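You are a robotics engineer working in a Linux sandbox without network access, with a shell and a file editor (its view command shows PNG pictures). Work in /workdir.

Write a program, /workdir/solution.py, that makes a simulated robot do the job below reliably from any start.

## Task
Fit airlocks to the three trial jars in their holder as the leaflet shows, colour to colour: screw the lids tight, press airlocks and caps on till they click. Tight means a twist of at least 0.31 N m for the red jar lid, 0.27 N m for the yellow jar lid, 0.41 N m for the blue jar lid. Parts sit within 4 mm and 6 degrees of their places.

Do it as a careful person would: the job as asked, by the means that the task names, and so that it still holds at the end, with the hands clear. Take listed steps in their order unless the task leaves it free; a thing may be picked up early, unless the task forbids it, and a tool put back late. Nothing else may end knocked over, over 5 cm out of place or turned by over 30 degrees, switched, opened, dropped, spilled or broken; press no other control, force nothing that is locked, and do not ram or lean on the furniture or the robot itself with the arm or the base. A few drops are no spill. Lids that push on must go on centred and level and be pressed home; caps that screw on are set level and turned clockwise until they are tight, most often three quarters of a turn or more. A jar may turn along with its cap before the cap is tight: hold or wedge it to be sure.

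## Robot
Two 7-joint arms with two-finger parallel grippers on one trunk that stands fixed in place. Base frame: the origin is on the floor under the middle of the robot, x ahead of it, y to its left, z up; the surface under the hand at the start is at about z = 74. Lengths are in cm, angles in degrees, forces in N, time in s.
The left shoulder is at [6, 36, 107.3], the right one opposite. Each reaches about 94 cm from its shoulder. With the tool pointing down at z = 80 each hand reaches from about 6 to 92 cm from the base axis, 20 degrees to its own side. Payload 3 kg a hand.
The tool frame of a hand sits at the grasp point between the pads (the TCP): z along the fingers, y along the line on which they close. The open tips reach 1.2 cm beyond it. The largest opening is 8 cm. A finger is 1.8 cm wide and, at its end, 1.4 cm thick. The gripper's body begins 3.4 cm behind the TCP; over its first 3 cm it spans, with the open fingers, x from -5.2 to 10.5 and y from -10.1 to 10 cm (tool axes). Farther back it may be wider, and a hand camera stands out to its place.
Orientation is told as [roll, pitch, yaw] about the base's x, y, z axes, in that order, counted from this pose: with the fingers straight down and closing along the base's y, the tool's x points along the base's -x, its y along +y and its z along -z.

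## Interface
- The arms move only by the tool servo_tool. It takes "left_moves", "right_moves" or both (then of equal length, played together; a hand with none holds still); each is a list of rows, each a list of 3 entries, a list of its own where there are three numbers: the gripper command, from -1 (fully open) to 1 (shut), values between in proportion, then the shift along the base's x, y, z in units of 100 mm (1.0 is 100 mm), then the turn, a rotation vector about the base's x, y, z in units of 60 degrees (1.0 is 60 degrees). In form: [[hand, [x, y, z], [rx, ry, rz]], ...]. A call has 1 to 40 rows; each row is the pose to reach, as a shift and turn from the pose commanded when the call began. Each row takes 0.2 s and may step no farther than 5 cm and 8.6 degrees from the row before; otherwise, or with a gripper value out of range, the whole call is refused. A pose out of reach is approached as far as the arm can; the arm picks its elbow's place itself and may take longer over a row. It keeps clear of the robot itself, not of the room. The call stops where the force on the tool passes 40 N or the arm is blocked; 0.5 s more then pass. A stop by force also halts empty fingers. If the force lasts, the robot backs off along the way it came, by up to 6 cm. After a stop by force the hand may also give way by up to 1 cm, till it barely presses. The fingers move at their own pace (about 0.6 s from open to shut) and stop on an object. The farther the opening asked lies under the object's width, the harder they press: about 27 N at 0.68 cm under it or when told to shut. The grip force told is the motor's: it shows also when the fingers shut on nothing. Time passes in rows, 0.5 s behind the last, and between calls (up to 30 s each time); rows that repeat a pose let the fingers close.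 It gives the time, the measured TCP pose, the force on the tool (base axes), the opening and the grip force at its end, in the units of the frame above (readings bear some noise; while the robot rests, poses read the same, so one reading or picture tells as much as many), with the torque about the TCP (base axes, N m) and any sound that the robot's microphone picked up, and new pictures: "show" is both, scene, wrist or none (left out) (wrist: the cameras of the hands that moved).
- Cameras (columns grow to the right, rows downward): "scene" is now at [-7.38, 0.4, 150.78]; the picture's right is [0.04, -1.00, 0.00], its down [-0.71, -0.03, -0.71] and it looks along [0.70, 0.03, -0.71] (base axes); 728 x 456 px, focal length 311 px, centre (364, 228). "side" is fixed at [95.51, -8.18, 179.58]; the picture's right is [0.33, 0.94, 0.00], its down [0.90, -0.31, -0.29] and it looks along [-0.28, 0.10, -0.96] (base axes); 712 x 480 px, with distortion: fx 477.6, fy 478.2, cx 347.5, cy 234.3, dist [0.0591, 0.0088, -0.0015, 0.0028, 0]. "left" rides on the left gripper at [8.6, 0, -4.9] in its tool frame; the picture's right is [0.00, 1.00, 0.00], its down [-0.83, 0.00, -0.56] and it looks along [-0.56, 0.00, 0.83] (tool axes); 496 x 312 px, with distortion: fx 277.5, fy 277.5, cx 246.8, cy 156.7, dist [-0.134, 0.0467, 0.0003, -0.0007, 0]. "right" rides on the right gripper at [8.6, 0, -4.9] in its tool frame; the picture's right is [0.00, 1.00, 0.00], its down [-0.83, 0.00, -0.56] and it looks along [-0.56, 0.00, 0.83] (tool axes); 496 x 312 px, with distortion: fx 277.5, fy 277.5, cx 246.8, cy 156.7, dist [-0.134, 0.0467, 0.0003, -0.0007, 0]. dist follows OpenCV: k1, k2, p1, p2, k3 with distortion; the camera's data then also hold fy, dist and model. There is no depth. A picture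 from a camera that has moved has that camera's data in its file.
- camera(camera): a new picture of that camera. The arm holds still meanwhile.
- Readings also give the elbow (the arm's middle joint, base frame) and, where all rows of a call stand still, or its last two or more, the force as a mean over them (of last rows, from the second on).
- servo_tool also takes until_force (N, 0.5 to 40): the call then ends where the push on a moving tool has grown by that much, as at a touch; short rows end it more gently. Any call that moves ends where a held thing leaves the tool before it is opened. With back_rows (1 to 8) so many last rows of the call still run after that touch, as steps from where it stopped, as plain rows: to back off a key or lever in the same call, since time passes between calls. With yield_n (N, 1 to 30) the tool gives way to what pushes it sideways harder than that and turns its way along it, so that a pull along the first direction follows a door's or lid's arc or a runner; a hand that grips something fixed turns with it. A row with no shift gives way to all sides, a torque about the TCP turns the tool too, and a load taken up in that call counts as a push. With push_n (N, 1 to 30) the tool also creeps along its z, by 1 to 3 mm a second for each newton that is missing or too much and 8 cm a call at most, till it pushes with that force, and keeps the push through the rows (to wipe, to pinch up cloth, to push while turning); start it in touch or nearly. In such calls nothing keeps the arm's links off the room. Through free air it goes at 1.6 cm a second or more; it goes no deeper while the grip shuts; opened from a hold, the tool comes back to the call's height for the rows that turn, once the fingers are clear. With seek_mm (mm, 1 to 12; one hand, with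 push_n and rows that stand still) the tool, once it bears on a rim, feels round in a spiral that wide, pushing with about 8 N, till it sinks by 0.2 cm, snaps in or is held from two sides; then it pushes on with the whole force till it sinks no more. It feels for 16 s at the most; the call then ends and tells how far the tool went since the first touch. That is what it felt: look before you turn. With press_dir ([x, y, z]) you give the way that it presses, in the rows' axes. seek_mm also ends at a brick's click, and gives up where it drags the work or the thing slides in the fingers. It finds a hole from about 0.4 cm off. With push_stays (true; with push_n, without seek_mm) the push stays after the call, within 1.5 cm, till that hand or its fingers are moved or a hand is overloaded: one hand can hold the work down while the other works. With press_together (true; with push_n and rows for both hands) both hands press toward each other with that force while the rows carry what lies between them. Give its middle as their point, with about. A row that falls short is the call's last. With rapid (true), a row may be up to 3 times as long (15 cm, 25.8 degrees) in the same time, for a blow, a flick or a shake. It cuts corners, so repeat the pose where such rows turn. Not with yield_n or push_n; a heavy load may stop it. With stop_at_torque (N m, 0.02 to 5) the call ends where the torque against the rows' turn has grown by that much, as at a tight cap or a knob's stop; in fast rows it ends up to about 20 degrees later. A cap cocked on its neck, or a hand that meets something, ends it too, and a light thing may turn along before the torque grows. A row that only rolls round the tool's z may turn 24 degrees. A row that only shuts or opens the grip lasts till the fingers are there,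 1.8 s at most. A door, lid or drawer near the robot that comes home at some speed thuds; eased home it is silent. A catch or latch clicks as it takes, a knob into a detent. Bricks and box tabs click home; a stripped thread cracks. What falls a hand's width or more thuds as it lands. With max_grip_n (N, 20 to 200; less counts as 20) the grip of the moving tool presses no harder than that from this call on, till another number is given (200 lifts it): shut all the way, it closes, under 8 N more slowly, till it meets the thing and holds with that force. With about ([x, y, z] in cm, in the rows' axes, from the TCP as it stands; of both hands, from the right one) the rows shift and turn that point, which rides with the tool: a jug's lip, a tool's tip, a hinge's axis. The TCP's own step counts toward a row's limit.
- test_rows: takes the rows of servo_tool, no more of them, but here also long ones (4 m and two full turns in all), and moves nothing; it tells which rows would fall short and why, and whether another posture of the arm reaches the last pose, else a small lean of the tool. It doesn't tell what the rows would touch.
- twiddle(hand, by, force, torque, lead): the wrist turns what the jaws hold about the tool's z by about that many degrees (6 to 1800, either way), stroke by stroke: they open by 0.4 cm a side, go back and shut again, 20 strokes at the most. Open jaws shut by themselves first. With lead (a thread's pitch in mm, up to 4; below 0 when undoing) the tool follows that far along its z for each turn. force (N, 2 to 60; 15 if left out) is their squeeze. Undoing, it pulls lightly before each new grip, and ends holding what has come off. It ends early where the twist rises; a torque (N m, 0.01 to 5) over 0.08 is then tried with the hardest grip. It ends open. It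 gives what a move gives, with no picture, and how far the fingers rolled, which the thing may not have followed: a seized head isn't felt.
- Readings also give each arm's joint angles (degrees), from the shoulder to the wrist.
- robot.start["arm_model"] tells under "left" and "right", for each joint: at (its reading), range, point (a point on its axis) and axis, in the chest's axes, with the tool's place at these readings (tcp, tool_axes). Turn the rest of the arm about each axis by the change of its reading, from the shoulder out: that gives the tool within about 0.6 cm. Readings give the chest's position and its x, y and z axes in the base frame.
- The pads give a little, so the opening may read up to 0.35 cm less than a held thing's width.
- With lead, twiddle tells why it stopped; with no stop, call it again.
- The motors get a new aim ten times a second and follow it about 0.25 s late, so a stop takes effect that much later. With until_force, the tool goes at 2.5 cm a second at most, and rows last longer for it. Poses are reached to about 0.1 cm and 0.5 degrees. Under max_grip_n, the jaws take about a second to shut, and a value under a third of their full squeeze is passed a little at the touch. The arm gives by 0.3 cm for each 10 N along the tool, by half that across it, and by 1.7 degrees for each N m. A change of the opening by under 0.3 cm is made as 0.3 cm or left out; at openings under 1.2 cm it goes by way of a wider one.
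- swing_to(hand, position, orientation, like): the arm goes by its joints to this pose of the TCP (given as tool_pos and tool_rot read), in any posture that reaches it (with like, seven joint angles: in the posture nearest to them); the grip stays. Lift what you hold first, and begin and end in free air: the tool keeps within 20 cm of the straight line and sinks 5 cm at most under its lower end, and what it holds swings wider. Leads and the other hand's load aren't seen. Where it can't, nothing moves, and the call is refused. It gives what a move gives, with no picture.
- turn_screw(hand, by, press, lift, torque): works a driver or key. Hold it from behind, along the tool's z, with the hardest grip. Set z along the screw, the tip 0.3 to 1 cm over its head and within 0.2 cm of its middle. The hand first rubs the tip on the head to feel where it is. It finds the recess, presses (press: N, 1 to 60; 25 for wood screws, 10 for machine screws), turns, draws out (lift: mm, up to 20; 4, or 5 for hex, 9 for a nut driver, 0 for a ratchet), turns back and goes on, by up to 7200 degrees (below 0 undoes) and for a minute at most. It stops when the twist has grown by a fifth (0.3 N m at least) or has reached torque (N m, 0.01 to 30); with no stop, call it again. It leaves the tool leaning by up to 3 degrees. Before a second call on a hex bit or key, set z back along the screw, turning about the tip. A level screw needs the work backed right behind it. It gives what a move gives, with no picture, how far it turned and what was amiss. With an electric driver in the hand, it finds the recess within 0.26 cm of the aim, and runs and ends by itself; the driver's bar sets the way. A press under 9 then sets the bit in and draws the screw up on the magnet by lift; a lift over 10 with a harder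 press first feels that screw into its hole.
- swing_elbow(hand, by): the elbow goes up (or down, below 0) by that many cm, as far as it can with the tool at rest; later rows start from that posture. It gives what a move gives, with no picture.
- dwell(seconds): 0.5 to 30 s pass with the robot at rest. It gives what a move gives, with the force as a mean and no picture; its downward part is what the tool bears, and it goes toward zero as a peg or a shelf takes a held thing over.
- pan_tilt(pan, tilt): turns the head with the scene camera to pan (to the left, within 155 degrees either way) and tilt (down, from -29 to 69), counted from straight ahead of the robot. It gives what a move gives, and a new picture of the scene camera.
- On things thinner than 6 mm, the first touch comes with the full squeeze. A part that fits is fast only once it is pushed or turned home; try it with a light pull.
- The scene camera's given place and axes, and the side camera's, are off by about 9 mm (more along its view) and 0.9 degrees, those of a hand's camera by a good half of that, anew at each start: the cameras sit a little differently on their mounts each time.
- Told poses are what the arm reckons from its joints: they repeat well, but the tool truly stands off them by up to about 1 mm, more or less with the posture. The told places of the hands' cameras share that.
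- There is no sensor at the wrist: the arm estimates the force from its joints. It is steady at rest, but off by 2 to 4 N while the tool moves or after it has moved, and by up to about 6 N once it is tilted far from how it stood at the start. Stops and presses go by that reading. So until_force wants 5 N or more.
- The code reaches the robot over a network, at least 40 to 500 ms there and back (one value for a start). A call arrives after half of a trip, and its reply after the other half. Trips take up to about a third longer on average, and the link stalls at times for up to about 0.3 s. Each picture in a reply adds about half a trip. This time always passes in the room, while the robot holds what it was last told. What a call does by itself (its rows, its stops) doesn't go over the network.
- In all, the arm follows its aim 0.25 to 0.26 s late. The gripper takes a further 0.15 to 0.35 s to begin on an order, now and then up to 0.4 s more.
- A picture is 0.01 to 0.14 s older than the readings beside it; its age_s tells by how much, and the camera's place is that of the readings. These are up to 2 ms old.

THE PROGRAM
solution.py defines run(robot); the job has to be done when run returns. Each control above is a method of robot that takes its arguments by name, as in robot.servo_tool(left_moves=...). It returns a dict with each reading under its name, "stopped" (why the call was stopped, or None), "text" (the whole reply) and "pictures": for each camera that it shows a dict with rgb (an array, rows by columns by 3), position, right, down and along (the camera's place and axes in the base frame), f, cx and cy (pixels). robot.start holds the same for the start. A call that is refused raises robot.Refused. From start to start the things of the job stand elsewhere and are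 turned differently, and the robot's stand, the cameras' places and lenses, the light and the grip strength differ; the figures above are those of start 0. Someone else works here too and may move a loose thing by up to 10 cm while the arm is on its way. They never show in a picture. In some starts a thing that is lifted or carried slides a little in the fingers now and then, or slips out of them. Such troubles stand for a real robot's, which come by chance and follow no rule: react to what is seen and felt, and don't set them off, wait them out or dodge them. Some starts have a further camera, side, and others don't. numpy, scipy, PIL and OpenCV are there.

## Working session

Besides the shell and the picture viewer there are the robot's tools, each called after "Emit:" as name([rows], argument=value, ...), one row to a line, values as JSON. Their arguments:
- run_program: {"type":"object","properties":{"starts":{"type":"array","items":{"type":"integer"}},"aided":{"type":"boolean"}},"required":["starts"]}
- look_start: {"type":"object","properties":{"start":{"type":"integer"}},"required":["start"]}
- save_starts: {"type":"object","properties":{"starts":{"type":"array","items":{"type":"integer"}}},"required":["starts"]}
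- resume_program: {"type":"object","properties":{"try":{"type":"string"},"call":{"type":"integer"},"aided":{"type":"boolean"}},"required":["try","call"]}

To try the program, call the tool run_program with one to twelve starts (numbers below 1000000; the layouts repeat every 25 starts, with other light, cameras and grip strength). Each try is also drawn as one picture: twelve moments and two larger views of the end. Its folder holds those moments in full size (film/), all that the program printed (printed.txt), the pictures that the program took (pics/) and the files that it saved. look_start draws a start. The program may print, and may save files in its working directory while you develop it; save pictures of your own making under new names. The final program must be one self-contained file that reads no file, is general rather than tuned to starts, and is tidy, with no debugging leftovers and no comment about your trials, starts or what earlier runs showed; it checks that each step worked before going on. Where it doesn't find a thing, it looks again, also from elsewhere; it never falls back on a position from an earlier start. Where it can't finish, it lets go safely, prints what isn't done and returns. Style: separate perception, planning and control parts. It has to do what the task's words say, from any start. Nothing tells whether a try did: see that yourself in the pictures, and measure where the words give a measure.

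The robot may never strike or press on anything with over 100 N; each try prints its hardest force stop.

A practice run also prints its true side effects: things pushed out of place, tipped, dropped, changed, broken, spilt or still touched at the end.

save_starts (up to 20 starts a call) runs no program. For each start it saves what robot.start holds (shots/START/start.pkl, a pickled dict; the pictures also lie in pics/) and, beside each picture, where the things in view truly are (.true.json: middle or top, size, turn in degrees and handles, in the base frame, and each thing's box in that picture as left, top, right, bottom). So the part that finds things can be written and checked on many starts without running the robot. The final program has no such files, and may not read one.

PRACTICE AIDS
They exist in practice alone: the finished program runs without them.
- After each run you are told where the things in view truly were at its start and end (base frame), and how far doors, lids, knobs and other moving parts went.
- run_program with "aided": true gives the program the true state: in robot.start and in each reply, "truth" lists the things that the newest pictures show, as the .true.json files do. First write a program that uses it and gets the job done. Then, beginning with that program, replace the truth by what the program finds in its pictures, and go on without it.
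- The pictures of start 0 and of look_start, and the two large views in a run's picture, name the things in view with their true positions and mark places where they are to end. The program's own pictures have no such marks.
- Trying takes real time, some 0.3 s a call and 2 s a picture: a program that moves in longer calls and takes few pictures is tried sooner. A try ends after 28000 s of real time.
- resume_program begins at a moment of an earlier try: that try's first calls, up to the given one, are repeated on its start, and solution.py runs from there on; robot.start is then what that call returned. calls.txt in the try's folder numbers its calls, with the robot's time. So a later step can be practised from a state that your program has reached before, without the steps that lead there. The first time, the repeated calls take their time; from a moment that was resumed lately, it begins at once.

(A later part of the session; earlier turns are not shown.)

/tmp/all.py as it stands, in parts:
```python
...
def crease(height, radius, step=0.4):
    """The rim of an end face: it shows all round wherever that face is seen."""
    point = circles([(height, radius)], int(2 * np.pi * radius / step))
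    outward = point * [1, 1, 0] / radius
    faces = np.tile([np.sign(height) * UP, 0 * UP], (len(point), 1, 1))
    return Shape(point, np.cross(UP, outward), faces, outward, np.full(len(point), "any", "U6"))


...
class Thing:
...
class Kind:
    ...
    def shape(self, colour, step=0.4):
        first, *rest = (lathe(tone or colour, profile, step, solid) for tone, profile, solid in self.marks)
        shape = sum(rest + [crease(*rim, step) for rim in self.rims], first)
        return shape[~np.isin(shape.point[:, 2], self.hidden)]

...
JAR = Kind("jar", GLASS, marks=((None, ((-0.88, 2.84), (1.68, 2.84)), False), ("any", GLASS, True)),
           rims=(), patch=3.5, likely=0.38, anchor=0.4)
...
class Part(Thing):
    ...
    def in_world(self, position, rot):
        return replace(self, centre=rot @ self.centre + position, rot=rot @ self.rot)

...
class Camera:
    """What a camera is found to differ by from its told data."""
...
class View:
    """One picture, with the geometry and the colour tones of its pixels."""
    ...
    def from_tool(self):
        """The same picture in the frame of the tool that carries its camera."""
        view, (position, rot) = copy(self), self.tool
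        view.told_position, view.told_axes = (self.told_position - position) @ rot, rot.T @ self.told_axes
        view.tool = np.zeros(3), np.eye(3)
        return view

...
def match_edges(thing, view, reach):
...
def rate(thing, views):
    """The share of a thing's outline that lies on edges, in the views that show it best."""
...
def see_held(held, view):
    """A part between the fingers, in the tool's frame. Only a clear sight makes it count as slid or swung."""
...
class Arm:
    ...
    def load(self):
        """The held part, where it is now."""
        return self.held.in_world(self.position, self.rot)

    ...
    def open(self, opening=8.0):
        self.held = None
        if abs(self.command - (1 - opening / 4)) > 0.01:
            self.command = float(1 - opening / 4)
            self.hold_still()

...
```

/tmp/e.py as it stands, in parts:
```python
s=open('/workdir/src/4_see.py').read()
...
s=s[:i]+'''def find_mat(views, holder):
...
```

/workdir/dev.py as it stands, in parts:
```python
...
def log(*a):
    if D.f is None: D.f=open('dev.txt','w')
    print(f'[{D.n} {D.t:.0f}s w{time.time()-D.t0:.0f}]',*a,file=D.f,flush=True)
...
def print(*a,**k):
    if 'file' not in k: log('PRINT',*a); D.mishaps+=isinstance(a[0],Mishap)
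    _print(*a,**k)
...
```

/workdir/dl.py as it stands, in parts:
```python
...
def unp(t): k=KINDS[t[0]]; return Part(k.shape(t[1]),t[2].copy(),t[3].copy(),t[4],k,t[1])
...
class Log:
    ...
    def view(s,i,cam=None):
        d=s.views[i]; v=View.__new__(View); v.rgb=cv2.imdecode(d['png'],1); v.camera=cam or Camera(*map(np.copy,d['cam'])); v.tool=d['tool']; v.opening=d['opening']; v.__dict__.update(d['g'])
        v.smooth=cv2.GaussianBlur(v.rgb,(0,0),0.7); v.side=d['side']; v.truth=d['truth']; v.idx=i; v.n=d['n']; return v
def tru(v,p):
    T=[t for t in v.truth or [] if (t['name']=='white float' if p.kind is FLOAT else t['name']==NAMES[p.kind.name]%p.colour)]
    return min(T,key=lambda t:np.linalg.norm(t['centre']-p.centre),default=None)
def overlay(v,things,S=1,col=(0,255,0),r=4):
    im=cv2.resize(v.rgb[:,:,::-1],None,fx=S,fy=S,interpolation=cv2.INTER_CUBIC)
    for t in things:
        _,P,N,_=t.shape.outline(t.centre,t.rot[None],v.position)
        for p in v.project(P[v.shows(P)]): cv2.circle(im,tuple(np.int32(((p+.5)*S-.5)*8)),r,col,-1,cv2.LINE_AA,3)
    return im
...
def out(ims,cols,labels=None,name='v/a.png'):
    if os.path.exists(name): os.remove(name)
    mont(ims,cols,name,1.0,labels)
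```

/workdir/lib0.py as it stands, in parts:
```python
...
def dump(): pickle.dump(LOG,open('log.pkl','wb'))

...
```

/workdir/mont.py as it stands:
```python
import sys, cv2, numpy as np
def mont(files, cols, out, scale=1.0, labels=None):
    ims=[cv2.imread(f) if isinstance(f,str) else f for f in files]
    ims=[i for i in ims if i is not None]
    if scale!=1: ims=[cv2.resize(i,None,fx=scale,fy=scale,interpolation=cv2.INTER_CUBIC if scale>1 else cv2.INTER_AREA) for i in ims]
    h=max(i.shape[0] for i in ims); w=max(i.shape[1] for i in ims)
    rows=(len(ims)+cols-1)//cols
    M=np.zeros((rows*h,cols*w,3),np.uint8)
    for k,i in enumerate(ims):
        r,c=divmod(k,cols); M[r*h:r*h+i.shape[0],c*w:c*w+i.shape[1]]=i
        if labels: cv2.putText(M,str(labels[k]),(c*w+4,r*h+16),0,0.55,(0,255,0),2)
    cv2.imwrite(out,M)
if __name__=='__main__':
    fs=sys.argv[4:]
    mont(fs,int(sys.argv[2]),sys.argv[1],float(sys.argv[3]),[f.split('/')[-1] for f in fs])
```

```bash
cd /workdir; export OMP_NUM_THREADS=1 OPENBLAS_NUM_THREADS=1; cat > t50.py <<'E'
from dl import *
L=Log('028_start237'); ims=[]
for tag,pr,r,i in L.recs:
    if i in (26,27,28,30):
        v=L.view(i); w=v.from_tool() if tag=='held' else v
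        a,b=unp(pr),unp(r); print(tag,i,a.centre,a.axis,round(rate(a,[w]),2),b.centre,b.axis,round(b.rating,2))
        if i>=27 and i<30: ims+= [overlay(w,[a],1.5),overlay(w,[b],1.5,(0,0,255))]
out(ims,2)
E
python3 t50.py; grep -h "posture differs" runs/02[678]*/dev.txt | cut -c1-160 | head -20; grep -c REFUSED runs/02[678]*/dev.txt | cut -d: -f2 | tr '\n' ' '
```

```text
held 26 [3.5  0.   2.35] [ 0.87 -0.    0.5 ] 0.9 [ 3.48 -0.01  2.35] [ 0.86 -0.    0.51] 0.92
rest 27 [67.09 17.96 77.8 ] [-0.71 -0.71  0.  ] 0.66 [67.09 17.86 77.8 ] [-0.71 -0.7  -0.  ] 0.76
held 28 [-2.69 -0.    0.67] [ 0.97  0.   -0.26] 0.37 [-3.6   0.02  1.08] [ 0.97  0.   -0.23] 0.66
held 30 [-3.59  0.02  1.08] [ 0.97 -0.   -0.23] 0.51 [-3.57  0.03  1.1 ] [ 0.98  0.01 -0.22] 0.49
[268 510s w953] swing posture differs [  22.   68.    9.   26.   49.  105. -103.] [16.7, 67.9, 27.6, 28.1, 32.9, 102.0, -100.9]
[483 880s w1734] swing posture differs [ 21.  11.  -0. 119.   0.  50.  73.] [42.0, 22.1, 0.0, 101.5, -1.9, 56.4, 47.7]
[156 295s w493] swing posture differs [ 31.  32.   0.  93.   0.  55. 105.] [16.9, 25.7, -0.8, 102.8, 1.1, 51.6, -43.0]
[218 394s w839] swing posture differs [  71.   29.  -13.  130. -117.   74.  -16.] [53.5, 9.0, -8.8, 137.4, -103.4, 60.9, -10.3]
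[406 838s w1496] swing posture differs [  96.   24.  -69.  121. -128.   29. -199.] [-3.1, 31.7, 28.7, 132.3, -80.5, 44.4, -173.9]
1 3 2 5 0 0 2 0 2 3 4 2 2 0 1 4 0 1 1 0 3 0 1 4 6 0 1 0 0 4 
```

View /workdir/v/a.png

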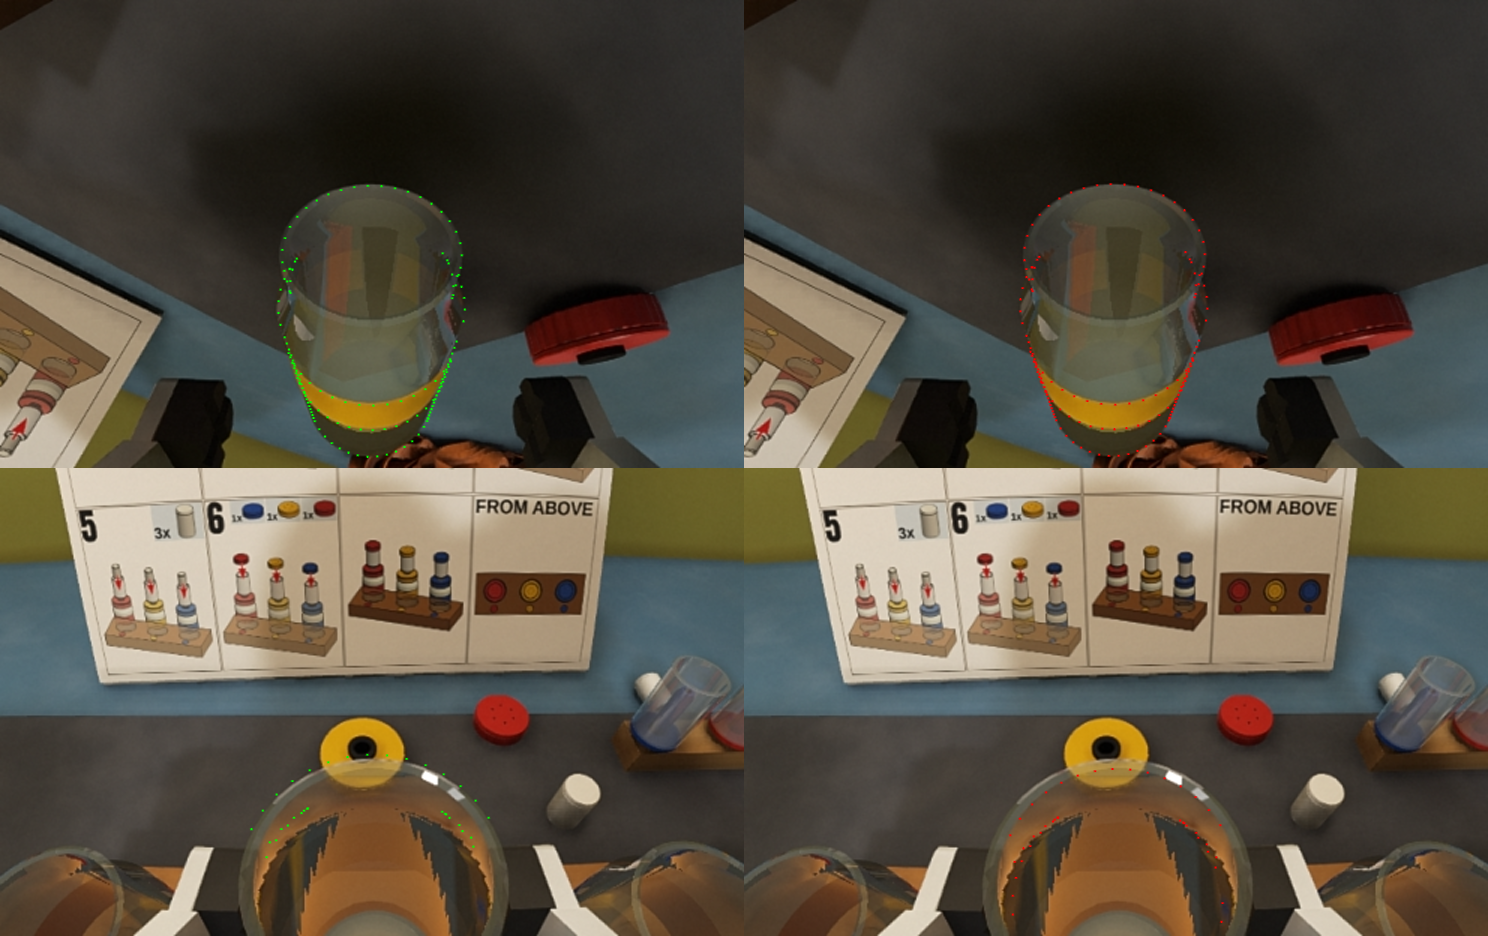

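```bash
cd /workdir; export OMP_NUM_THREADS=1 OPENBLAS_NUM_THREADS=1; cat > t51.py <<'E'
from dl import *
import glob
cases=[]
for d in sorted(glob.glob('runs/02[3-8]_*/log.pkl')):
    L=Log(d.split('/')[1])
    for tag,pr,r,i in L.recs:
        if tag=='held' and pr[0]=='jar' and pr[3][0,2]>.5 and pr[2][0]<0:
            v=L.view(i); t=tru(v,unp(pr)); cases.append((d.split('/')[1][:3]+d.split('start')[1][:3],i,pr,v,t and t['centre']))
pickle.dump([(a,b,c,{k:x for k,x in vars(v).items() if k not in('camera','truth')},(v.camera.offset,v.camera.cast),t) for a,b,c,v,t in cases],open('jar_endon.pkl','wb')); print(len(cases))
E
python3 t51.py; cat > t52.py <<'E'
from dl import *
C=[]
for a,b,c,d,cam,t in pickle.load(open('jar_endon.pkl','rb')):
    v=View.__new__(View); vars(v).update(d); v.camera=Camera(*cam); C.append((a,b,c,v,t))
acc={}
for a,i,pr,v,t in C:
    p=unp(pr); w=v.from_tool(); p=see_held(p,v)
    if p.rating>.75 and t is not None:
        row=[]
        for r in np.arange(1.9,2.45,.04):
            th=Thing(crease(5.4,r,.2),p.centre,p.rot); e=match_edges(th,w,.03); row.append(np.median(e.offset[e.weight>.5])+r if e and (e.weight>.5).sum()>4 else np.nan)
        print(a,np.array(row))
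for rims in ((),((5.4,2.3),(5.4,2.08)),((5.4,2.08),)):
    K=replace(JAR,rims=rims); print(rims); o=[]
    for a,i,pr,v,t in C:
        p=replace(unp(pr),shape=K.shape(pr[1])); s=see_held(p,v); e=None if t is None else s.in_world(*v.tool).centre-t
        o.append(f'{a}/{i} r{s.rating:.2f} m{np.linalg.norm(s.centre-p.centre):.2f}'+('' if e is None else f' e{np.hypot(*e[:2]):.2f},{e[2]:.2f}'))
    print(' | '.join(o))
E
python3 t52.py
```

```text
17
()
023126/28 r0.68 m0.16 e0.22,0.09 | 023137/28 r0.65 m0.09 e0.27,-0.05 | 023175/35 r0.68 m0.03 e0.03,0.04 | 025138/30 r0.56 m0.05 e0.06,-0.09 | 025153/29 r0.55 m0.03 e0.06,0.01 | 025158/22 r0.60 m0.05 e0.10,-0.00 | 026200/36 r0.63 m0.02 e0.14,0.01 | 027225/38 r0.65 m0.03 | 027226/28 r0.63 m0.02 | 027228/34 r0.61 m0.05 | 027233/22 r0.58 m0.03 | 028237/28 r0.66 m1.00 | 028237/29 r0.64 m0.00 | 028237/30 r0.49 m0.03 | 028237/31 r0.48 m0.15 | 028237/52 r0.68 m0.11 | 028250/39 r0.58 m0.11
((5.4, 2.3), (5.4, 2.08))
023126/28 r0.58 m0.02 e0.10,0.14 | 023137/28 r0.65 m0.09 e0.26,-0.06 | 023175/35 r0.71 m0.02 e0.03,0.03 | 025138/30 r0.62 m0.03 e0.08,-0.08 | 025153/29 r0.64 m0.03 e0.04,0.03 | 025158/22 r0.62 m0.02 e0.09,0.01 | 026200/36 r0.67 m0.01 e0.14,0.02 | 027225/38 r0.65 m0.03 | 027226/28 r0.65 m0.03 | 027228/34 r0.63 m0.05 | 027233/22 r0.66 m0.02 | 028237/28 r0.54 m0.05 | 028237/29 r0.54 m0.13 | 028237/30 r0.54 m0.16 | 028237/31 r0.51 m0.16 | 028237/52 r0.61 m0.02 | 028250/39 r0.64 m0.11
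((5.4, 2.08),)
023126/28 r0.49 m0.03 e0.11,0.14 | 023137/28 r0.56 m0.09 e0.26,-0.06 | 023175/35 r0.61 m0.01 e0.03,0.02 | 025138/30 r0.52 m0.04 e0.08,-0.08 | 025153/29 r0.54 m0.02 e0.04,0.03 | 025158/22 r0.57 m0.03 e0.09,0.01 | 026200/36 r0.57 m0.01 e0.14,0.02 | 027225/38 r0.57 m0.02 | 027226/28 r0.61 m0.03 | 027228/34 r0.58 m0.03 | 027233/22 r0.62 m0.03 | 028237/28 r0.40 m0.05 | 028237/29 r0.49 m0.11 | 028237/30 r0.49 m0.11 | 028237/31 r0.42 m0.15 | 028237/52 r0.58 m0.08 | 028250/39 r0.48 m0.05
```

```bash
cd /workdir; ls; wc -l src/*.py; cat build.sh
```

```text
__pycache__
axes.pkl
build.sh
cal0.py
cal_s0.pkl
cam0.py
dev.py
devlib.py
dl.py
ex1.py
held_airlocks.pkl
jar_endon.pkl
kin.py
kt.py
lg.sh
lib0.py
mock.py
mont.py
pics
prof.py
runs
shots
solution.py
src
src_018
src_019
src_021
src_023
src_025
src_026
src_027
src_028
start0
sub.py
t1.py
t10.py
t11.py
t12.py
t13.py
t14.py
t15.py
t16.py
t17.py
t18.py
t19.py
t2.py
t20.py
t21.py
t22.py
t23.py
t24.py
t25.py
t26.py
t27.py
t28.py
t29.py
t3.py
t30.py
t31.py
t32.py
t33.py
t34.py
t35.py
t36.py
t37.py
t38.py
t39.py
t4.py
t40.py
t41.py
t42.py
t43.py
t44.py
t45.py
t46.py
t47.py
t48.py
t49.py
t5.py
t50.py
t51.py
t52.py
t6.py
t7.py
t8.py
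t9.py
taps.py
tr.py
v
    93 src/0_base.py
   233 src/1_kit.py
   104 src/2_view.py
   161 src/3_fit.py
   358 src/4_see.py
   173 src/5_room.py
   285 src/6_plan.py
   159 src/7_control.py
   115 src/8_cell.py
   436 src/9_job.py
  2117 total
#!/bin/bash
# build.sh [dev [extra.py]]
cd /workdir; cat src/*.py > solution.py
[ "$1" = dev ] && cat dev.py >> solution.py
[ -n "$2" ] && cat $2 >> solution.py
python3 -m py_compile solution.py && wc -l solution.py
run017: seek_mm did NOT find grommet from 0.36/0.5/0.75 offset (16 s each) -> use vision + own tapping. Disturbance: yellow cap was moved 7.5cm while hand approached it.
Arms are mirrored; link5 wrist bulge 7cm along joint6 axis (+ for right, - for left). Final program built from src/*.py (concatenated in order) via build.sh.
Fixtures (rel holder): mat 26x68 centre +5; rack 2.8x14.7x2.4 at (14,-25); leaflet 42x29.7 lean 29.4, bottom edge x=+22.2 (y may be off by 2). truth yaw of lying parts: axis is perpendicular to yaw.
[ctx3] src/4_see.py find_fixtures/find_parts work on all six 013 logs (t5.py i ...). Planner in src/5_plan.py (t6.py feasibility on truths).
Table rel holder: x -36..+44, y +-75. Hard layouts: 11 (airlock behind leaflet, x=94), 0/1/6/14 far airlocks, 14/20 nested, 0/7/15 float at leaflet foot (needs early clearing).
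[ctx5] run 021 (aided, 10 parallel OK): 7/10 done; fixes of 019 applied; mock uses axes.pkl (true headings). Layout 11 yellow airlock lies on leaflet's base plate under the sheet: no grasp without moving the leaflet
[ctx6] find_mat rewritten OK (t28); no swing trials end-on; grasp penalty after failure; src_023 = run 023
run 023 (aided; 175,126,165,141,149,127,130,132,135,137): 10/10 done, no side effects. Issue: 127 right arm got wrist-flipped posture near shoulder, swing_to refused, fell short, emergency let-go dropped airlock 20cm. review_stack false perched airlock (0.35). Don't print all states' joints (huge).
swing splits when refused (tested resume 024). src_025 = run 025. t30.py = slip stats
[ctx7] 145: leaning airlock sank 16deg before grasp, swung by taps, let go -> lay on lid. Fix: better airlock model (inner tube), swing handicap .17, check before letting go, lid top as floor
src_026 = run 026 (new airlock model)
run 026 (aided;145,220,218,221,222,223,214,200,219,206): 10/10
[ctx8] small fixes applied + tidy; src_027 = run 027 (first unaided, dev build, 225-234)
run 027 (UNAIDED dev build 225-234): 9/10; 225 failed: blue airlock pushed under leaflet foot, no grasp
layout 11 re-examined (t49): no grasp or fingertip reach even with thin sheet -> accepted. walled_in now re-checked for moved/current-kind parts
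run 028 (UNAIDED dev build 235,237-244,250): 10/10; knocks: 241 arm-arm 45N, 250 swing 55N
```

```bash
cd /workdir; cat src/0_base.py src/1_kit.py src/5_room.py
```

```text
"""Fits lids, airlocks, floats and caps to three trial jars in their holder.

Lengths are in cm, angles in degrees unless said otherwise, all in the robot's base frame.
The file runs from geometry and the kit's shapes over perception, planning and control to the job.
"""
import warnings
from collections import Counter
from contextlib import suppress
from copy import copy
from dataclasses import dataclass, field, replace
from functools import cache, cached_property, partial
from itertools import chain, pairwise, product

import cv2
import numpy as np
from scipy.spatial.transform import Rotation as Rot

# ======================================================================== geometry

X, Y, UP = np.eye(3)
TOOL_DOWN = np.diag([-1.0, 1.0, -1.0])
HALF_ROLL = np.diag([-1.0, -1.0, 1.0])


def unit(v):
    v = np.asarray(v, float)
    return v / np.linalg.norm(v, axis=-1, keepdims=True)


def orthonormal(m):
    u, _, vt = np.linalg.svd(m)
    return u @ vt


def turn(axis, degrees):
    """Rotation matrices about an axis."""
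    return Rot.from_rotvec(np.multiply.outer(np.radians(degrees), axis)).as_matrix()


def angle_between(a, b):
    return np.degrees(np.arccos(np.clip(np.sum(a * b, -1), -1, 1)))


def bearing(v):
    return np.degrees(np.arctan2(v[1], v[0]))


def shortest_turn(a, b):
    """The rotation that takes one direction to another."""
    return Rot.align_vectors([b], [a])[0].as_matrix()


def frame_along(axis):
    """Axes whose z is the given direction."""
    x = unit(np.cross(Y if abs(axis[1]) < 0.9 else X, axis))
    return np.column_stack([x, np.cross(axis, x), axis])


def tool_axes(heading, lean=0.0):
    """A tool that points down, its fingers leaning toward the heading, its camera behind them."""
    return turn(UP, heading) @ turn(Y, -lean) @ TOOL_DOWN


def directions(count, lowest=-1.0):
    """Evenly spread unit vectors, from straight up down to the given z."""
    k = np.arange(count)
    z = np.linspace(1, lowest, count)
    return np.column_stack([np.sqrt(1 - z * z) * np.cos(2.4 * k), np.sqrt(1 - z * z) * np.sin(2.4 * k), z])


def grid(*ranges):
    return np.stack(np.meshgrid(*ranges, indexing="ij"), -1).reshape(-1, len(ranges))


def corners(low, high):
    return grid(*zip(low, high)).astype(float)


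def circles(profile, count=48):
    """Points on the circles (height, radius) round the z axis."""
    a = np.arange(count) * 2 * np.pi / count
    return np.concatenate([np.column_stack([r * np.cos(a), r * np.sin(a), np.full(count, t)]) for t, r in profile])


def placed(points, positions, rots):
    """The points of a rigid thing, at each of its poses."""
    return points @ rots.transpose(0, 2, 1) + positions[:, None]


def ramp(value, low, high):
    return np.clip((value - low) / (high - low), 0, 1)


# ======================================================================== shapes

@dataclass(eq=False)
class Shape:
    """Points on a thing's edges. Each is part of its outline when one of its two faces is seen."""
    point: np.ndarray
    tangent: np.ndarray
    faces: np.ndarray
    outward: np.ndarray
    tone: np.ndarray  # how the thing looks inside that edge; "any" for glass and creases, "faint" behind glass

    def __add__(self, other):
        return Shape(*(np.concatenate([a, b]) for a, b in zip(vars(self).values(), vars(other).values())))

    def __getitem__(self, index):
        return Shape(*(values[index] for values in vars(self).values()))

    def moved(self, shift):
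        return replace(self, point=self.point + shift)

    def outline(self, centre, rots, eye):
        """For each of the rotations: its index, the outline's points, their normals and tones."""
        rays = ((eye - centre) @ rots)[:, None] - self.point
        seen = np.einsum("mnk,nfk->mnf", rays, self.faces) > 0
        which, k = np.nonzero(seen[..., 0] != seen[..., 1])
        normal = unit(np.cross(self.tangent[k], rays[which, k]))
        normal *= np.where(np.sum(normal * self.outward[k], 1) < 0, -1, 1)[:, None]
        points, normal = np.einsum("nij,snj->sni", rots[which], np.stack([self.point[k], normal]))
        return which, points + centre, normal, self.tone[k]


def lathe(tone, profile, step=0.4, solid=True):
    """A convex round body from its profile of (height, radius); a sleeve where it isn't solid."""
    def spin(pair, a):
        return np.column_stack([pair[1] * np.cos(a), pair[1] * np.sin(a), np.full(len(a), pair[0])])

    profile = np.array(profile, float)
    slopes = np.diff(profile, axis=0)
    normals = np.vstack([[-solid, 0], unit(slopes[:, ::-1] * [-1, 1]), [solid, 0]])
    pieces = []
    for k, circle in enumerate(profile):
        a = np.linspace(0, 2 * np.pi, max(6, int(2 * np.pi * circle[1] / step)), endpoint=False)
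        out = normals[k] + normals[k + 1] if solid else (2 * bool(k) - 1, 0)
        pieces.append((spin(circle, a), spin((0, 1), a + np.pi / 2),
                       np.stack([spin(normals[k], a), spin(normals[k + 1], a)], 1), spin(out, a)))
    a, half = np.arange(32) * np.pi / 16, np.pi / 32
    for start, slope, normal in zip(profile, slopes, normals[1:]):
        count = int(np.hypot(*slope) / step)
        pieces += [(spin(start + slope * (j + 0.5) / count, a), spin(unit(slope), a),
                    np.stack([spin(normal, a - half), spin(normal, a + half)], 1), spin(normal, a))
                   for j in range(count)]
    point, *rest = map(np.concatenate, zip(*pieces))
    return Shape(point, *rest, np.full(len(point), tone, "U6"))


def crease(height, radius, step=0.4):
    """The rim of an end face: it shows all round wherever that face is seen."""
    point = circles([(height, radius)], int(2 * np.pi * radius / step))
    outward = point * [1, 1, 0] / radius
    faces = np.tile([np.sign(height) * UP, 0 * UP], (len(point), 1, 1))
    return Shape(point, np.cross(UP, outward), faces, outward, np.full(len(point), "any", "U6"))


def block(tone, size, step=1.0):
    """A box about its middle."""
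    pieces = []
    for along, first, second in product(range(3), (-1, 1), (-1, 1)):
        tangent, a, b = np.roll(np.eye(3), -along, 0) * [[1], [first], [second]]
        count = max(1, int(size[along] / step))
        pieces += [(((k + 0.5) / count - 0.5) * size * tangent + (a + b) * size / 2, tangent, (a, b), a + b)
                   for k in range(count)]
    return Shape(*map(np.array, zip(*pieces)), np.full(len(pieces), tone, "U6"))


@dataclass(eq=False)
class Thing:
    shape: Shape
    centre: np.ndarray
    rot: np.ndarray
    rating: float = 0.0

    def world(self, points):
        return points @ self.rot.T + self.centre

    def local(self, points):
        return (points - self.centre) @ self.rot


# ======================================================================== the kit

COLOURS = ("red", "yellow", "blue")
TIGHT = {"red": 0.31, "yellow": 0.27, "blue": 0.41}  # N m
TABLE = 74.0
MAT_SIZE = np.array([25.9, 67.9, 1.0])
HOLDER_SIZE = np.array([10.4, 29.0, 3.6])
RACK_SIZE = np.array([2.8, 14.6, 2.4])
LEAFLET_SIZE = np.array([0.2, 42.0, 29.7])
LEAFLET_LEAN, WALL_BEHIND_LEAFLET = 29.5, 13.5
HOLES = {c: np.array([0.7, y, 1.8]) for c, y in zip(COLOURS, (9.5, 0.0, -9.5))}  # in the holder's frame
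DOT = -4.4 * X  # from a hole to its colour mark


def holder_shape():
    dots = (lathe(c, ((0, 0.9), (0.01, 0.9))).moved(hole + DOT) for c, hole in HOLES.items())
    return sum(dots, block("wood", HOLDER_SIZE))


@dataclass(frozen=True, eq=False)
class Kind:
    """A round part. Profiles are (height over its middle, radius), as it stands when fitted."""
    name: str
    profile: tuple
    marks: tuple  # what shows of it: (tone, or None for its colour; profile; whether solid)
    rims: tuple
    patch: float  # the size of its coloured patch
    likely: float  # the rating from which it counts as seen
    anchor: float = 0.0  # the height at which that patch is centred
    hidden: tuple = ()  # the heights at which marks end inside others

    @cache
    def shape(self, colour, step=0.4):
        first, *rest = (lathe(tone or colour, profile, step, solid) for tone, profile, solid in self.marks)
        shape = sum(rest + [crease(*rim, step) for rim in self.rims], first)
        return shape[~np.isin(shape.point[:, 2], self.hidden)]

    @property
    def half(self):
        return self.profile[-1][0]

    @property
    def widest(self):
        return max(radius for _, radius in self.profile)

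    def reach_down(self, axis_z):
        """How far its lowest point lies under its middle, by the z of its axis."""
        height, radius = np.transpose(self.profile)
        axis_z = np.asarray(axis_z)[..., None]
        return np.max(radius * np.sqrt(np.clip(1 - axis_z ** 2, 0, 1)) - height * axis_z, -1)


GLASS = ((-5.4, 2.5), (-5.1, 2.8), (3.0, 2.8), (4.0, 2.3), (5.4, 2.3))
JAR = Kind("jar", GLASS, marks=((None, ((-0.88, 2.84), (1.68, 2.84)), False), ("any", GLASS, True)),
           rims=(), patch=3.5, likely=0.38, anchor=0.4)
LID = Kind("lid", ((-0.95, 2.75), (0.65, 2.75), (0.66, 0.95), (0.95, 0.95)),
           marks=((None, ((-0.85, 2.72), (0.54, 2.72)), True), ("black", ((0.63, 0.945), (0.93, 0.945)), True)),
           rims=((0.56, 2.7),), patch=4.5, likely=0.45)
AIRLOCK = Kind("airlock", ((-3.9, 0.45), (-2.2, 0.45), (-1.7, 1.65), (3.9, 1.65)),
               marks=((None, ((-3.9, 0.31), (-3.6, 0.44), (-2.13, 0.44)), True),
                      (None, ((-2.12, 0.8), (-1.58, 1.62), (-1.34, 1.62)), True),
                      (None, ((-1.34, 1.62), (-1.33, 1.62)), False),
                      ("any", ((-1.34, 1.62), (3.88, 1.62)), True),
                      ("faint", ((-1.34, 0.54), (2.12, 0.54), (2.56, 0.33)), True)),
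               rims=(), patch=1.8, likely=0.36, anchor=-1.9, hidden=(-2.13, -1.34))
FLOAT = Kind("float", ((-1.65, 1.05), (1.65, 1.05)), marks=((None, ((-1.6, 1.06), (1.63, 1.06)), True),),
             rims=((1.63, 1.05), (-1.6, 1.02)), patch=1.8, likely=0.5)
CAP = Kind("cap", ((-0.6, 1.95), (0.6, 1.95)), marks=((None, ((-0.56, 1.93), (0.56, 1.93)), True),),
           rims=((0.57, 1.92),), patch=3.2, likely=0.45)
SEATS = {JAR: 2.8, LID: 8.0, AIRLOCK: 11.0, FLOAT: 12.2, CAP: 14.6}  # fitted middles, over the holder's top
TOUCH = {JAR: 2.6, LID: 1.15, AIRLOCK: 1.85, FLOAT: 4.35, CAP: 0.9}  # how far over its seat a part meets a rim


@dataclass(eq=False)
class Part(Thing):
    kind: Kind = None
    colour: str = None
    upright: float = 0.0  # the evidence that its axis points to its closed end

    @classmethod
    def at(cls, kind, colour, centre, axis):
        return cls(kind.shape(colour), np.array(centre, float), frame_along(unit(axis)), 0.0, kind, colour)

    @property
    def axis(self):
        return self.rot[:, 2]

    @property
    def seen(self):
        return self.rating > self.kind.likely

    def along(self, height):
        return self.centre + height * self.axis

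    def distance(self, points):
        """How far the points lie outside of it; below 0 inside."""
        local = self.local(points)
        radius, height = np.hypot(local[..., 0], local[..., 1]), local[..., 2]
        near = np.inf
        for (low, first), (high, second) in pairwise(self.kind.profile):
            out, over = radius - max(first, second), np.maximum(low - height, height - high)
            near = np.minimum(near, np.where((out > 0) & (over > 0), np.hypot(out, over), np.maximum(out, over)))
        return near

    def hull(self, margin=0.0):
        return self.world(circles([(t + np.sign(t) * margin, r + margin) for t, r in self.kind.profile], 16))

    def flipped(self):
        """End for end, with its colour in the same place."""
        return replace(self, centre=self.along(2 * self.kind.anchor), rot=self.rot * [1, -1, -1], upright=-self.upright)

    def in_tool(self, position, rot):
        return replace(self, centre=(self.centre - position) @ rot, rot=rot.T @ self.rot)

    def in_world(self, position, rot):
        return replace(self, centre=rot @ self.centre + position, rot=rot @ self.rot)

    def __str__(self):
        return f"{self.colour} {self.kind.name}"


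# ======================================================================== the hand

# Boxes (low corner, high corner) in the tool frame; a finger's y counts from its pad.
FINGER = np.array([[[-0.9, 0, 0.3], [0.9, 1.6, 1.2]], [[-0.9, 0, -0.9], [0.9, 2.0, 0.3]],
                   [[-1.1, 0, -3.4], [1.1, 2.6, -0.9]]])
PALM = np.array([[[-2.2, -10.1, -7.0], [2.2, 10.1, -3.4]], [[-3.2, -10.3, -14.5], [3.2, 10.3, -7.0]],
                 [[-5.3, -1.8, -7.6], [-2.2, 1.8, -4.0]], [[7.8, -1.5, -7.8], [11.1, 1.5, -4.2]],
                 [[2.2, -0.8, -8.2], [8.0, 0.8, -6.0]], [[-4.6, -4.6, -20.0], [4.6, 4.6, -10.5]]])
LENS, SIGHT = np.array([8.6, 0, -4.9]), unit([-0.56, 0, 0.83])


def finger_boxes(opening):
    one = FINGER + opening / 2 * Y
    return np.concatenate([one, np.sort(one * [1, -1, 1], axis=1)])


def pad_shape(opening):
    """The tip and the back of each black pad, on the side that faces the camera."""
    tips = [((0.88, side * (opening / 2 + y), 0.93), Y, UP) for side in (-1, 1) for y in np.linspace(0.25, 0.7, 6)]
    backs = [((0.88, side * (opening / 2 + 0.92), z), UP, side * Y) for side in (-1, 1) for z in np.linspace(0, 0.7, 6)]
    point, tangent, outward = map(np.array, zip(*tips, *backs))
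    return Shape(point, tangent, np.tile([X, 0 * X], (len(point), 1, 1)), outward, np.full(len(point), "black"))




# ======================================================================== planning: the arms and the room

LINK_RADIUS = 5.8


class Kinematics:
    """Forward and inverse kinematics of one arm, for many poses at once."""

    def __init__(self, start, side):
        model = start["arm_model"][side]
        chest = np.array(start["chest position"], float)
        axes = np.array(start["chest axes"], float).T
        self.zero = np.radians(model["at"])
        self.low, self.high = np.radians(model["range"]).T
        self.points = np.array(model["point"]) @ axes.T + chest
        self.axes = unit(np.array(model["axis"]) @ axes.T)
        self.tcp = axes @ model["tcp"] + chest
        self.tool = orthonormal(axes @ np.array(model["tool_axes"]).T)
        self.cross = [np.cross(np.eye(3), a) for a in self.axes]
        self.bulge = 1 if side == "right" else -1
        self.wound = self.low[6] + 0.25 if self.axes[6] @ self.tool[:, 2] > 0 else self.high[6] - 0.25  # to screw from

    def forward(self, q):
        """TCP, tool axes, and each joint's point and axis for joint angles q (n x 7)."""
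        change = np.atleast_2d(q) - self.zero
        rot = np.tile(np.eye(3), (len(change), 1, 1))
        shift = np.zeros((len(change), 3))
        points, axes = [], []
        for k, (point, axis, cross) in enumerate(zip(self.points, self.axes, self.cross)):
            points.append(rot @ point + shift)
            axes.append(rot @ axis)
            angle = change[:, k, None, None]
            rot = rot @ (np.eye(3) + np.sin(angle) * cross + (1 - np.cos(angle)) * (cross @ cross))
            shift = points[-1] - rot @ point
        return rot @ self.tcp + shift, rot @ self.tool, np.stack(points, 1), np.stack(axes, 1)

    def links(self, q):
        """The middles of balls of LINK_RADIUS that fill the wrist and the forearm."""
        tcp, tool, points, axes = self.forward(q)
        wrist, bulge, forearm = points[:, 5], 7 * self.bulge * axes[:, 5], -axes[:, 4]
        forearm = forearm * np.sign(np.sum(forearm * (points[:, 3] - wrist), 1, keepdims=True))
        head = tcp - 22 * tool[..., 2]
        return np.stack([head, (head + wrist) / 2, wrist, wrist + bulge, wrist + bulge + 7 * forearm,
                         wrist + bulge / 2 + 14 * forearm, wrist + 21 * forearm, wrist + 28 * forearm], 1)

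    def margin(self, q):
        """Degrees left to the nearest joint stop."""
        return np.degrees(np.minimum(q - self.low, self.high - q).min(-1))

    def strain(self, q):
        """How awkward a posture is: joints near their stops, the elbow swung far out or folded, the wrist straight."""
        room = np.degrees(np.minimum(q - self.low, self.high - q))
        return ((np.clip(1 - room / 35, 0, None) ** 2).sum(-1) + 0.12 * q[..., 2] ** 2
                + ramp(np.degrees(q[..., 3]), 138, 165) + ramp(np.degrees(q[..., 5]), 30, 0) ** 2)

    def track(self, q, pos, rot, steps=30, relax=True):
        """Joint angles near q that reach the poses, and whether they do."""
        q = np.array(q, float)
        for step in range(steps + 1):
            tcp, tool, points, axes = self.forward(q)
            error = np.c_[(pos - tcp) / 30, Rot.from_matrix(rot @ tool.transpose(0, 2, 1)).as_rotvec()]
            if step == steps:
                break
            jac = np.concatenate([np.cross(axes, tcp[:, None] - points) / 30, axes], 2)
            inverse = jac @ np.linalg.inv(jac.transpose(0, 2, 1) @ jac + 2e-3 * np.eye(6))
            move = (inverse @ error[..., None])[..., 0]
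            if relax and step < steps - 5:
                zone = np.radians(35)
                ease = np.clip(1 - (q - self.low) / zone, 0, None) - np.clip(1 - (self.high - q) / zone, 0, None)
                ease[:, 2] -= 0.08 * q[:, 2]
                ease[:, 5] += ramp(np.degrees(q[:, 5]), 30, 0)
                move += 0.6 * (ease - (inverse @ (jac.transpose(0, 2, 1) @ ease[..., None]))[..., 0])
            move *= np.minimum(1, 0.5 / (np.abs(move).max(1, keepdims=True) + 1e-9))
            q = np.clip(q + move, self.low + 0.02, self.high - 0.02)
        return q, (np.linalg.norm(error[:, :3], axis=1) < 0.005) & (np.linalg.norm(error[:, 3:], axis=1) < 0.01)

    def solve(self, pos, rot):
        """The easiest posture for each pose, and its strain (infinite where out of reach)."""
        pos, rot = np.reshape(pos, (-1, 3)), np.reshape(rot, (-1, 3, 3))
        seeds = np.radians([[20, 30, 0, 95, 0, 55, roll] for roll in (-160, -45, 70)])
        n = len(pos)
        q, reached = self.track(np.repeat(seeds, n, 0), np.tile(pos, (3, 1)), np.tile(rot, (3, 1, 1)))
        strain = np.where(reached, self.strain(q), np.inf).reshape(3, n)
        best = strain.argmin(0)
        return q.reshape(3, n, 7)[best, np.arange(n)], strain[best, np.arange(n)]


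def surface(boxes, step):
    """Points on the outside of some boxes."""
    clouds = []
    for low, high in boxes:
        cloud = grid(*(np.linspace(a, b, int(np.ceil((b - a) / step)) + 1) for a, b in zip(low, high)))
        clouds.append(cloud[np.any(np.isclose(cloud, low) | np.isclose(cloud, high), 1)])
    return np.concatenate(clouds)


PALM_POINTS, FINGER_POINTS = surface(PALM, 1.8), surface(FINGER, 0.75)


def finger_points(openings):
    one = FINGER_POINTS + np.multiply.outer(openings, Y)[..., None, :] / 2
    return np.concatenate([one, one * [1, -1, 1]], -2)


def box_distance(thing, size, points):
    x, y, z = np.moveaxis(np.abs(thing.local(points)) - size / 2, -1, 0)
    outside = np.sqrt(np.maximum(x, 0) ** 2 + np.maximum(y, 0) ** 2 + np.maximum(z, 0) ** 2)
    return outside + np.minimum(np.maximum(np.maximum(x, y), z), 0)


class Room:
    """What the hands have to keep clear of: the bench's fixtures and the given parts."""

    def __init__(self, bench, parts):
        self.bench = bench
        self.solids = [(part.hull(), part.distance) for part in parts]
        for thing, size in bench.blocks:
            self.solids.append((thing.world(corners(-size / 2, size / 2)), partial(box_distance, thing, size)))

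    def height(self, points):
        """Of the lowest point of each set, over the table and the mat."""
        height = points[..., 2] - TABLE
        low = height < MAT_SIZE[2] + 3
        height -= MAT_SIZE[2] * ~low
        height[low] = np.minimum(height[low], box_distance(self.bench.mat, MAT_SIZE, points[low]))
        return height.min(-1)

    def leaflet_distance(self, points):
        """The leaflet counts as solid from its face back to the wall."""
        leaflet = self.bench.leaflet
        local, ahead = leaflet.local(points), (points - leaflet.centre) @ unit(leaflet.rot[:, 0] * [1, 1, 0])
        sheet = np.maximum(-local[..., 0], np.abs(local[..., 1]) - LEAFLET_SIZE[1] / 2)
        top = leaflet.world(LEAFLET_SIZE * UP / 2)[2]
        return np.minimum(np.maximum(sheet, points[..., 2] - top) - LEAFLET_SIZE[0], WALL_BEHIND_LEAFLET - ahead)

    def distance(self, points, most):
        """From each set of points to the nearest thing that stands on the table, up to a limit."""
        near, spread = np.minimum(self.leaflet_distance(points), most), np.moveaxis(points, -1, 0).copy()
        low, high = spread.min((1, 2)), spread.max((1, 2))
        for hull, distance in self.solids:
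            first, last = hull.min(0) - most, hull.max(0) + most
            if np.all((first < high) & (last > low)):
                close = np.all((spread > first[:, None, None]) & (spread < last[:, None, None]), 0)
                near[close] = np.minimum(near[close], distance(points[close]))
        return near.min(-1)

    def gap(self, points, most):
        return np.minimum(self.distance(points, most), self.height(points))

    def hand_room(self, positions, rots, openings, most=1.5):
        """How much room the hand has at each pose; below 0 it touches something."""
        fingers, palm = (placed(points, positions, rots) for points in (finger_points(openings), PALM_POINTS))
        room = np.where(self.height(fingers) < 0.1, -np.inf, self.height(palm) - 0.25)
        rest = room > 0
        if rest.any():
            near = np.minimum(self.distance(fingers[rest], most), self.distance(palm[rest], most + 0.3) - 0.3)
            room[rest] = np.minimum(room[rest], near)
        return room

    def link_room(self, kinematics, q, most=3.0):
        return self.gap(kinematics.links(q), most + LINK_RADIUS) - LINK_RADIUS


class UnseenRoom(Room):
    """The room before the first look: all that is lower than a finished stack counts as taken."""

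    def __init__(self):
        pass

    def gap(self, points, most):
        return points[..., 2].min(-1) - (TABLE + 18)
```

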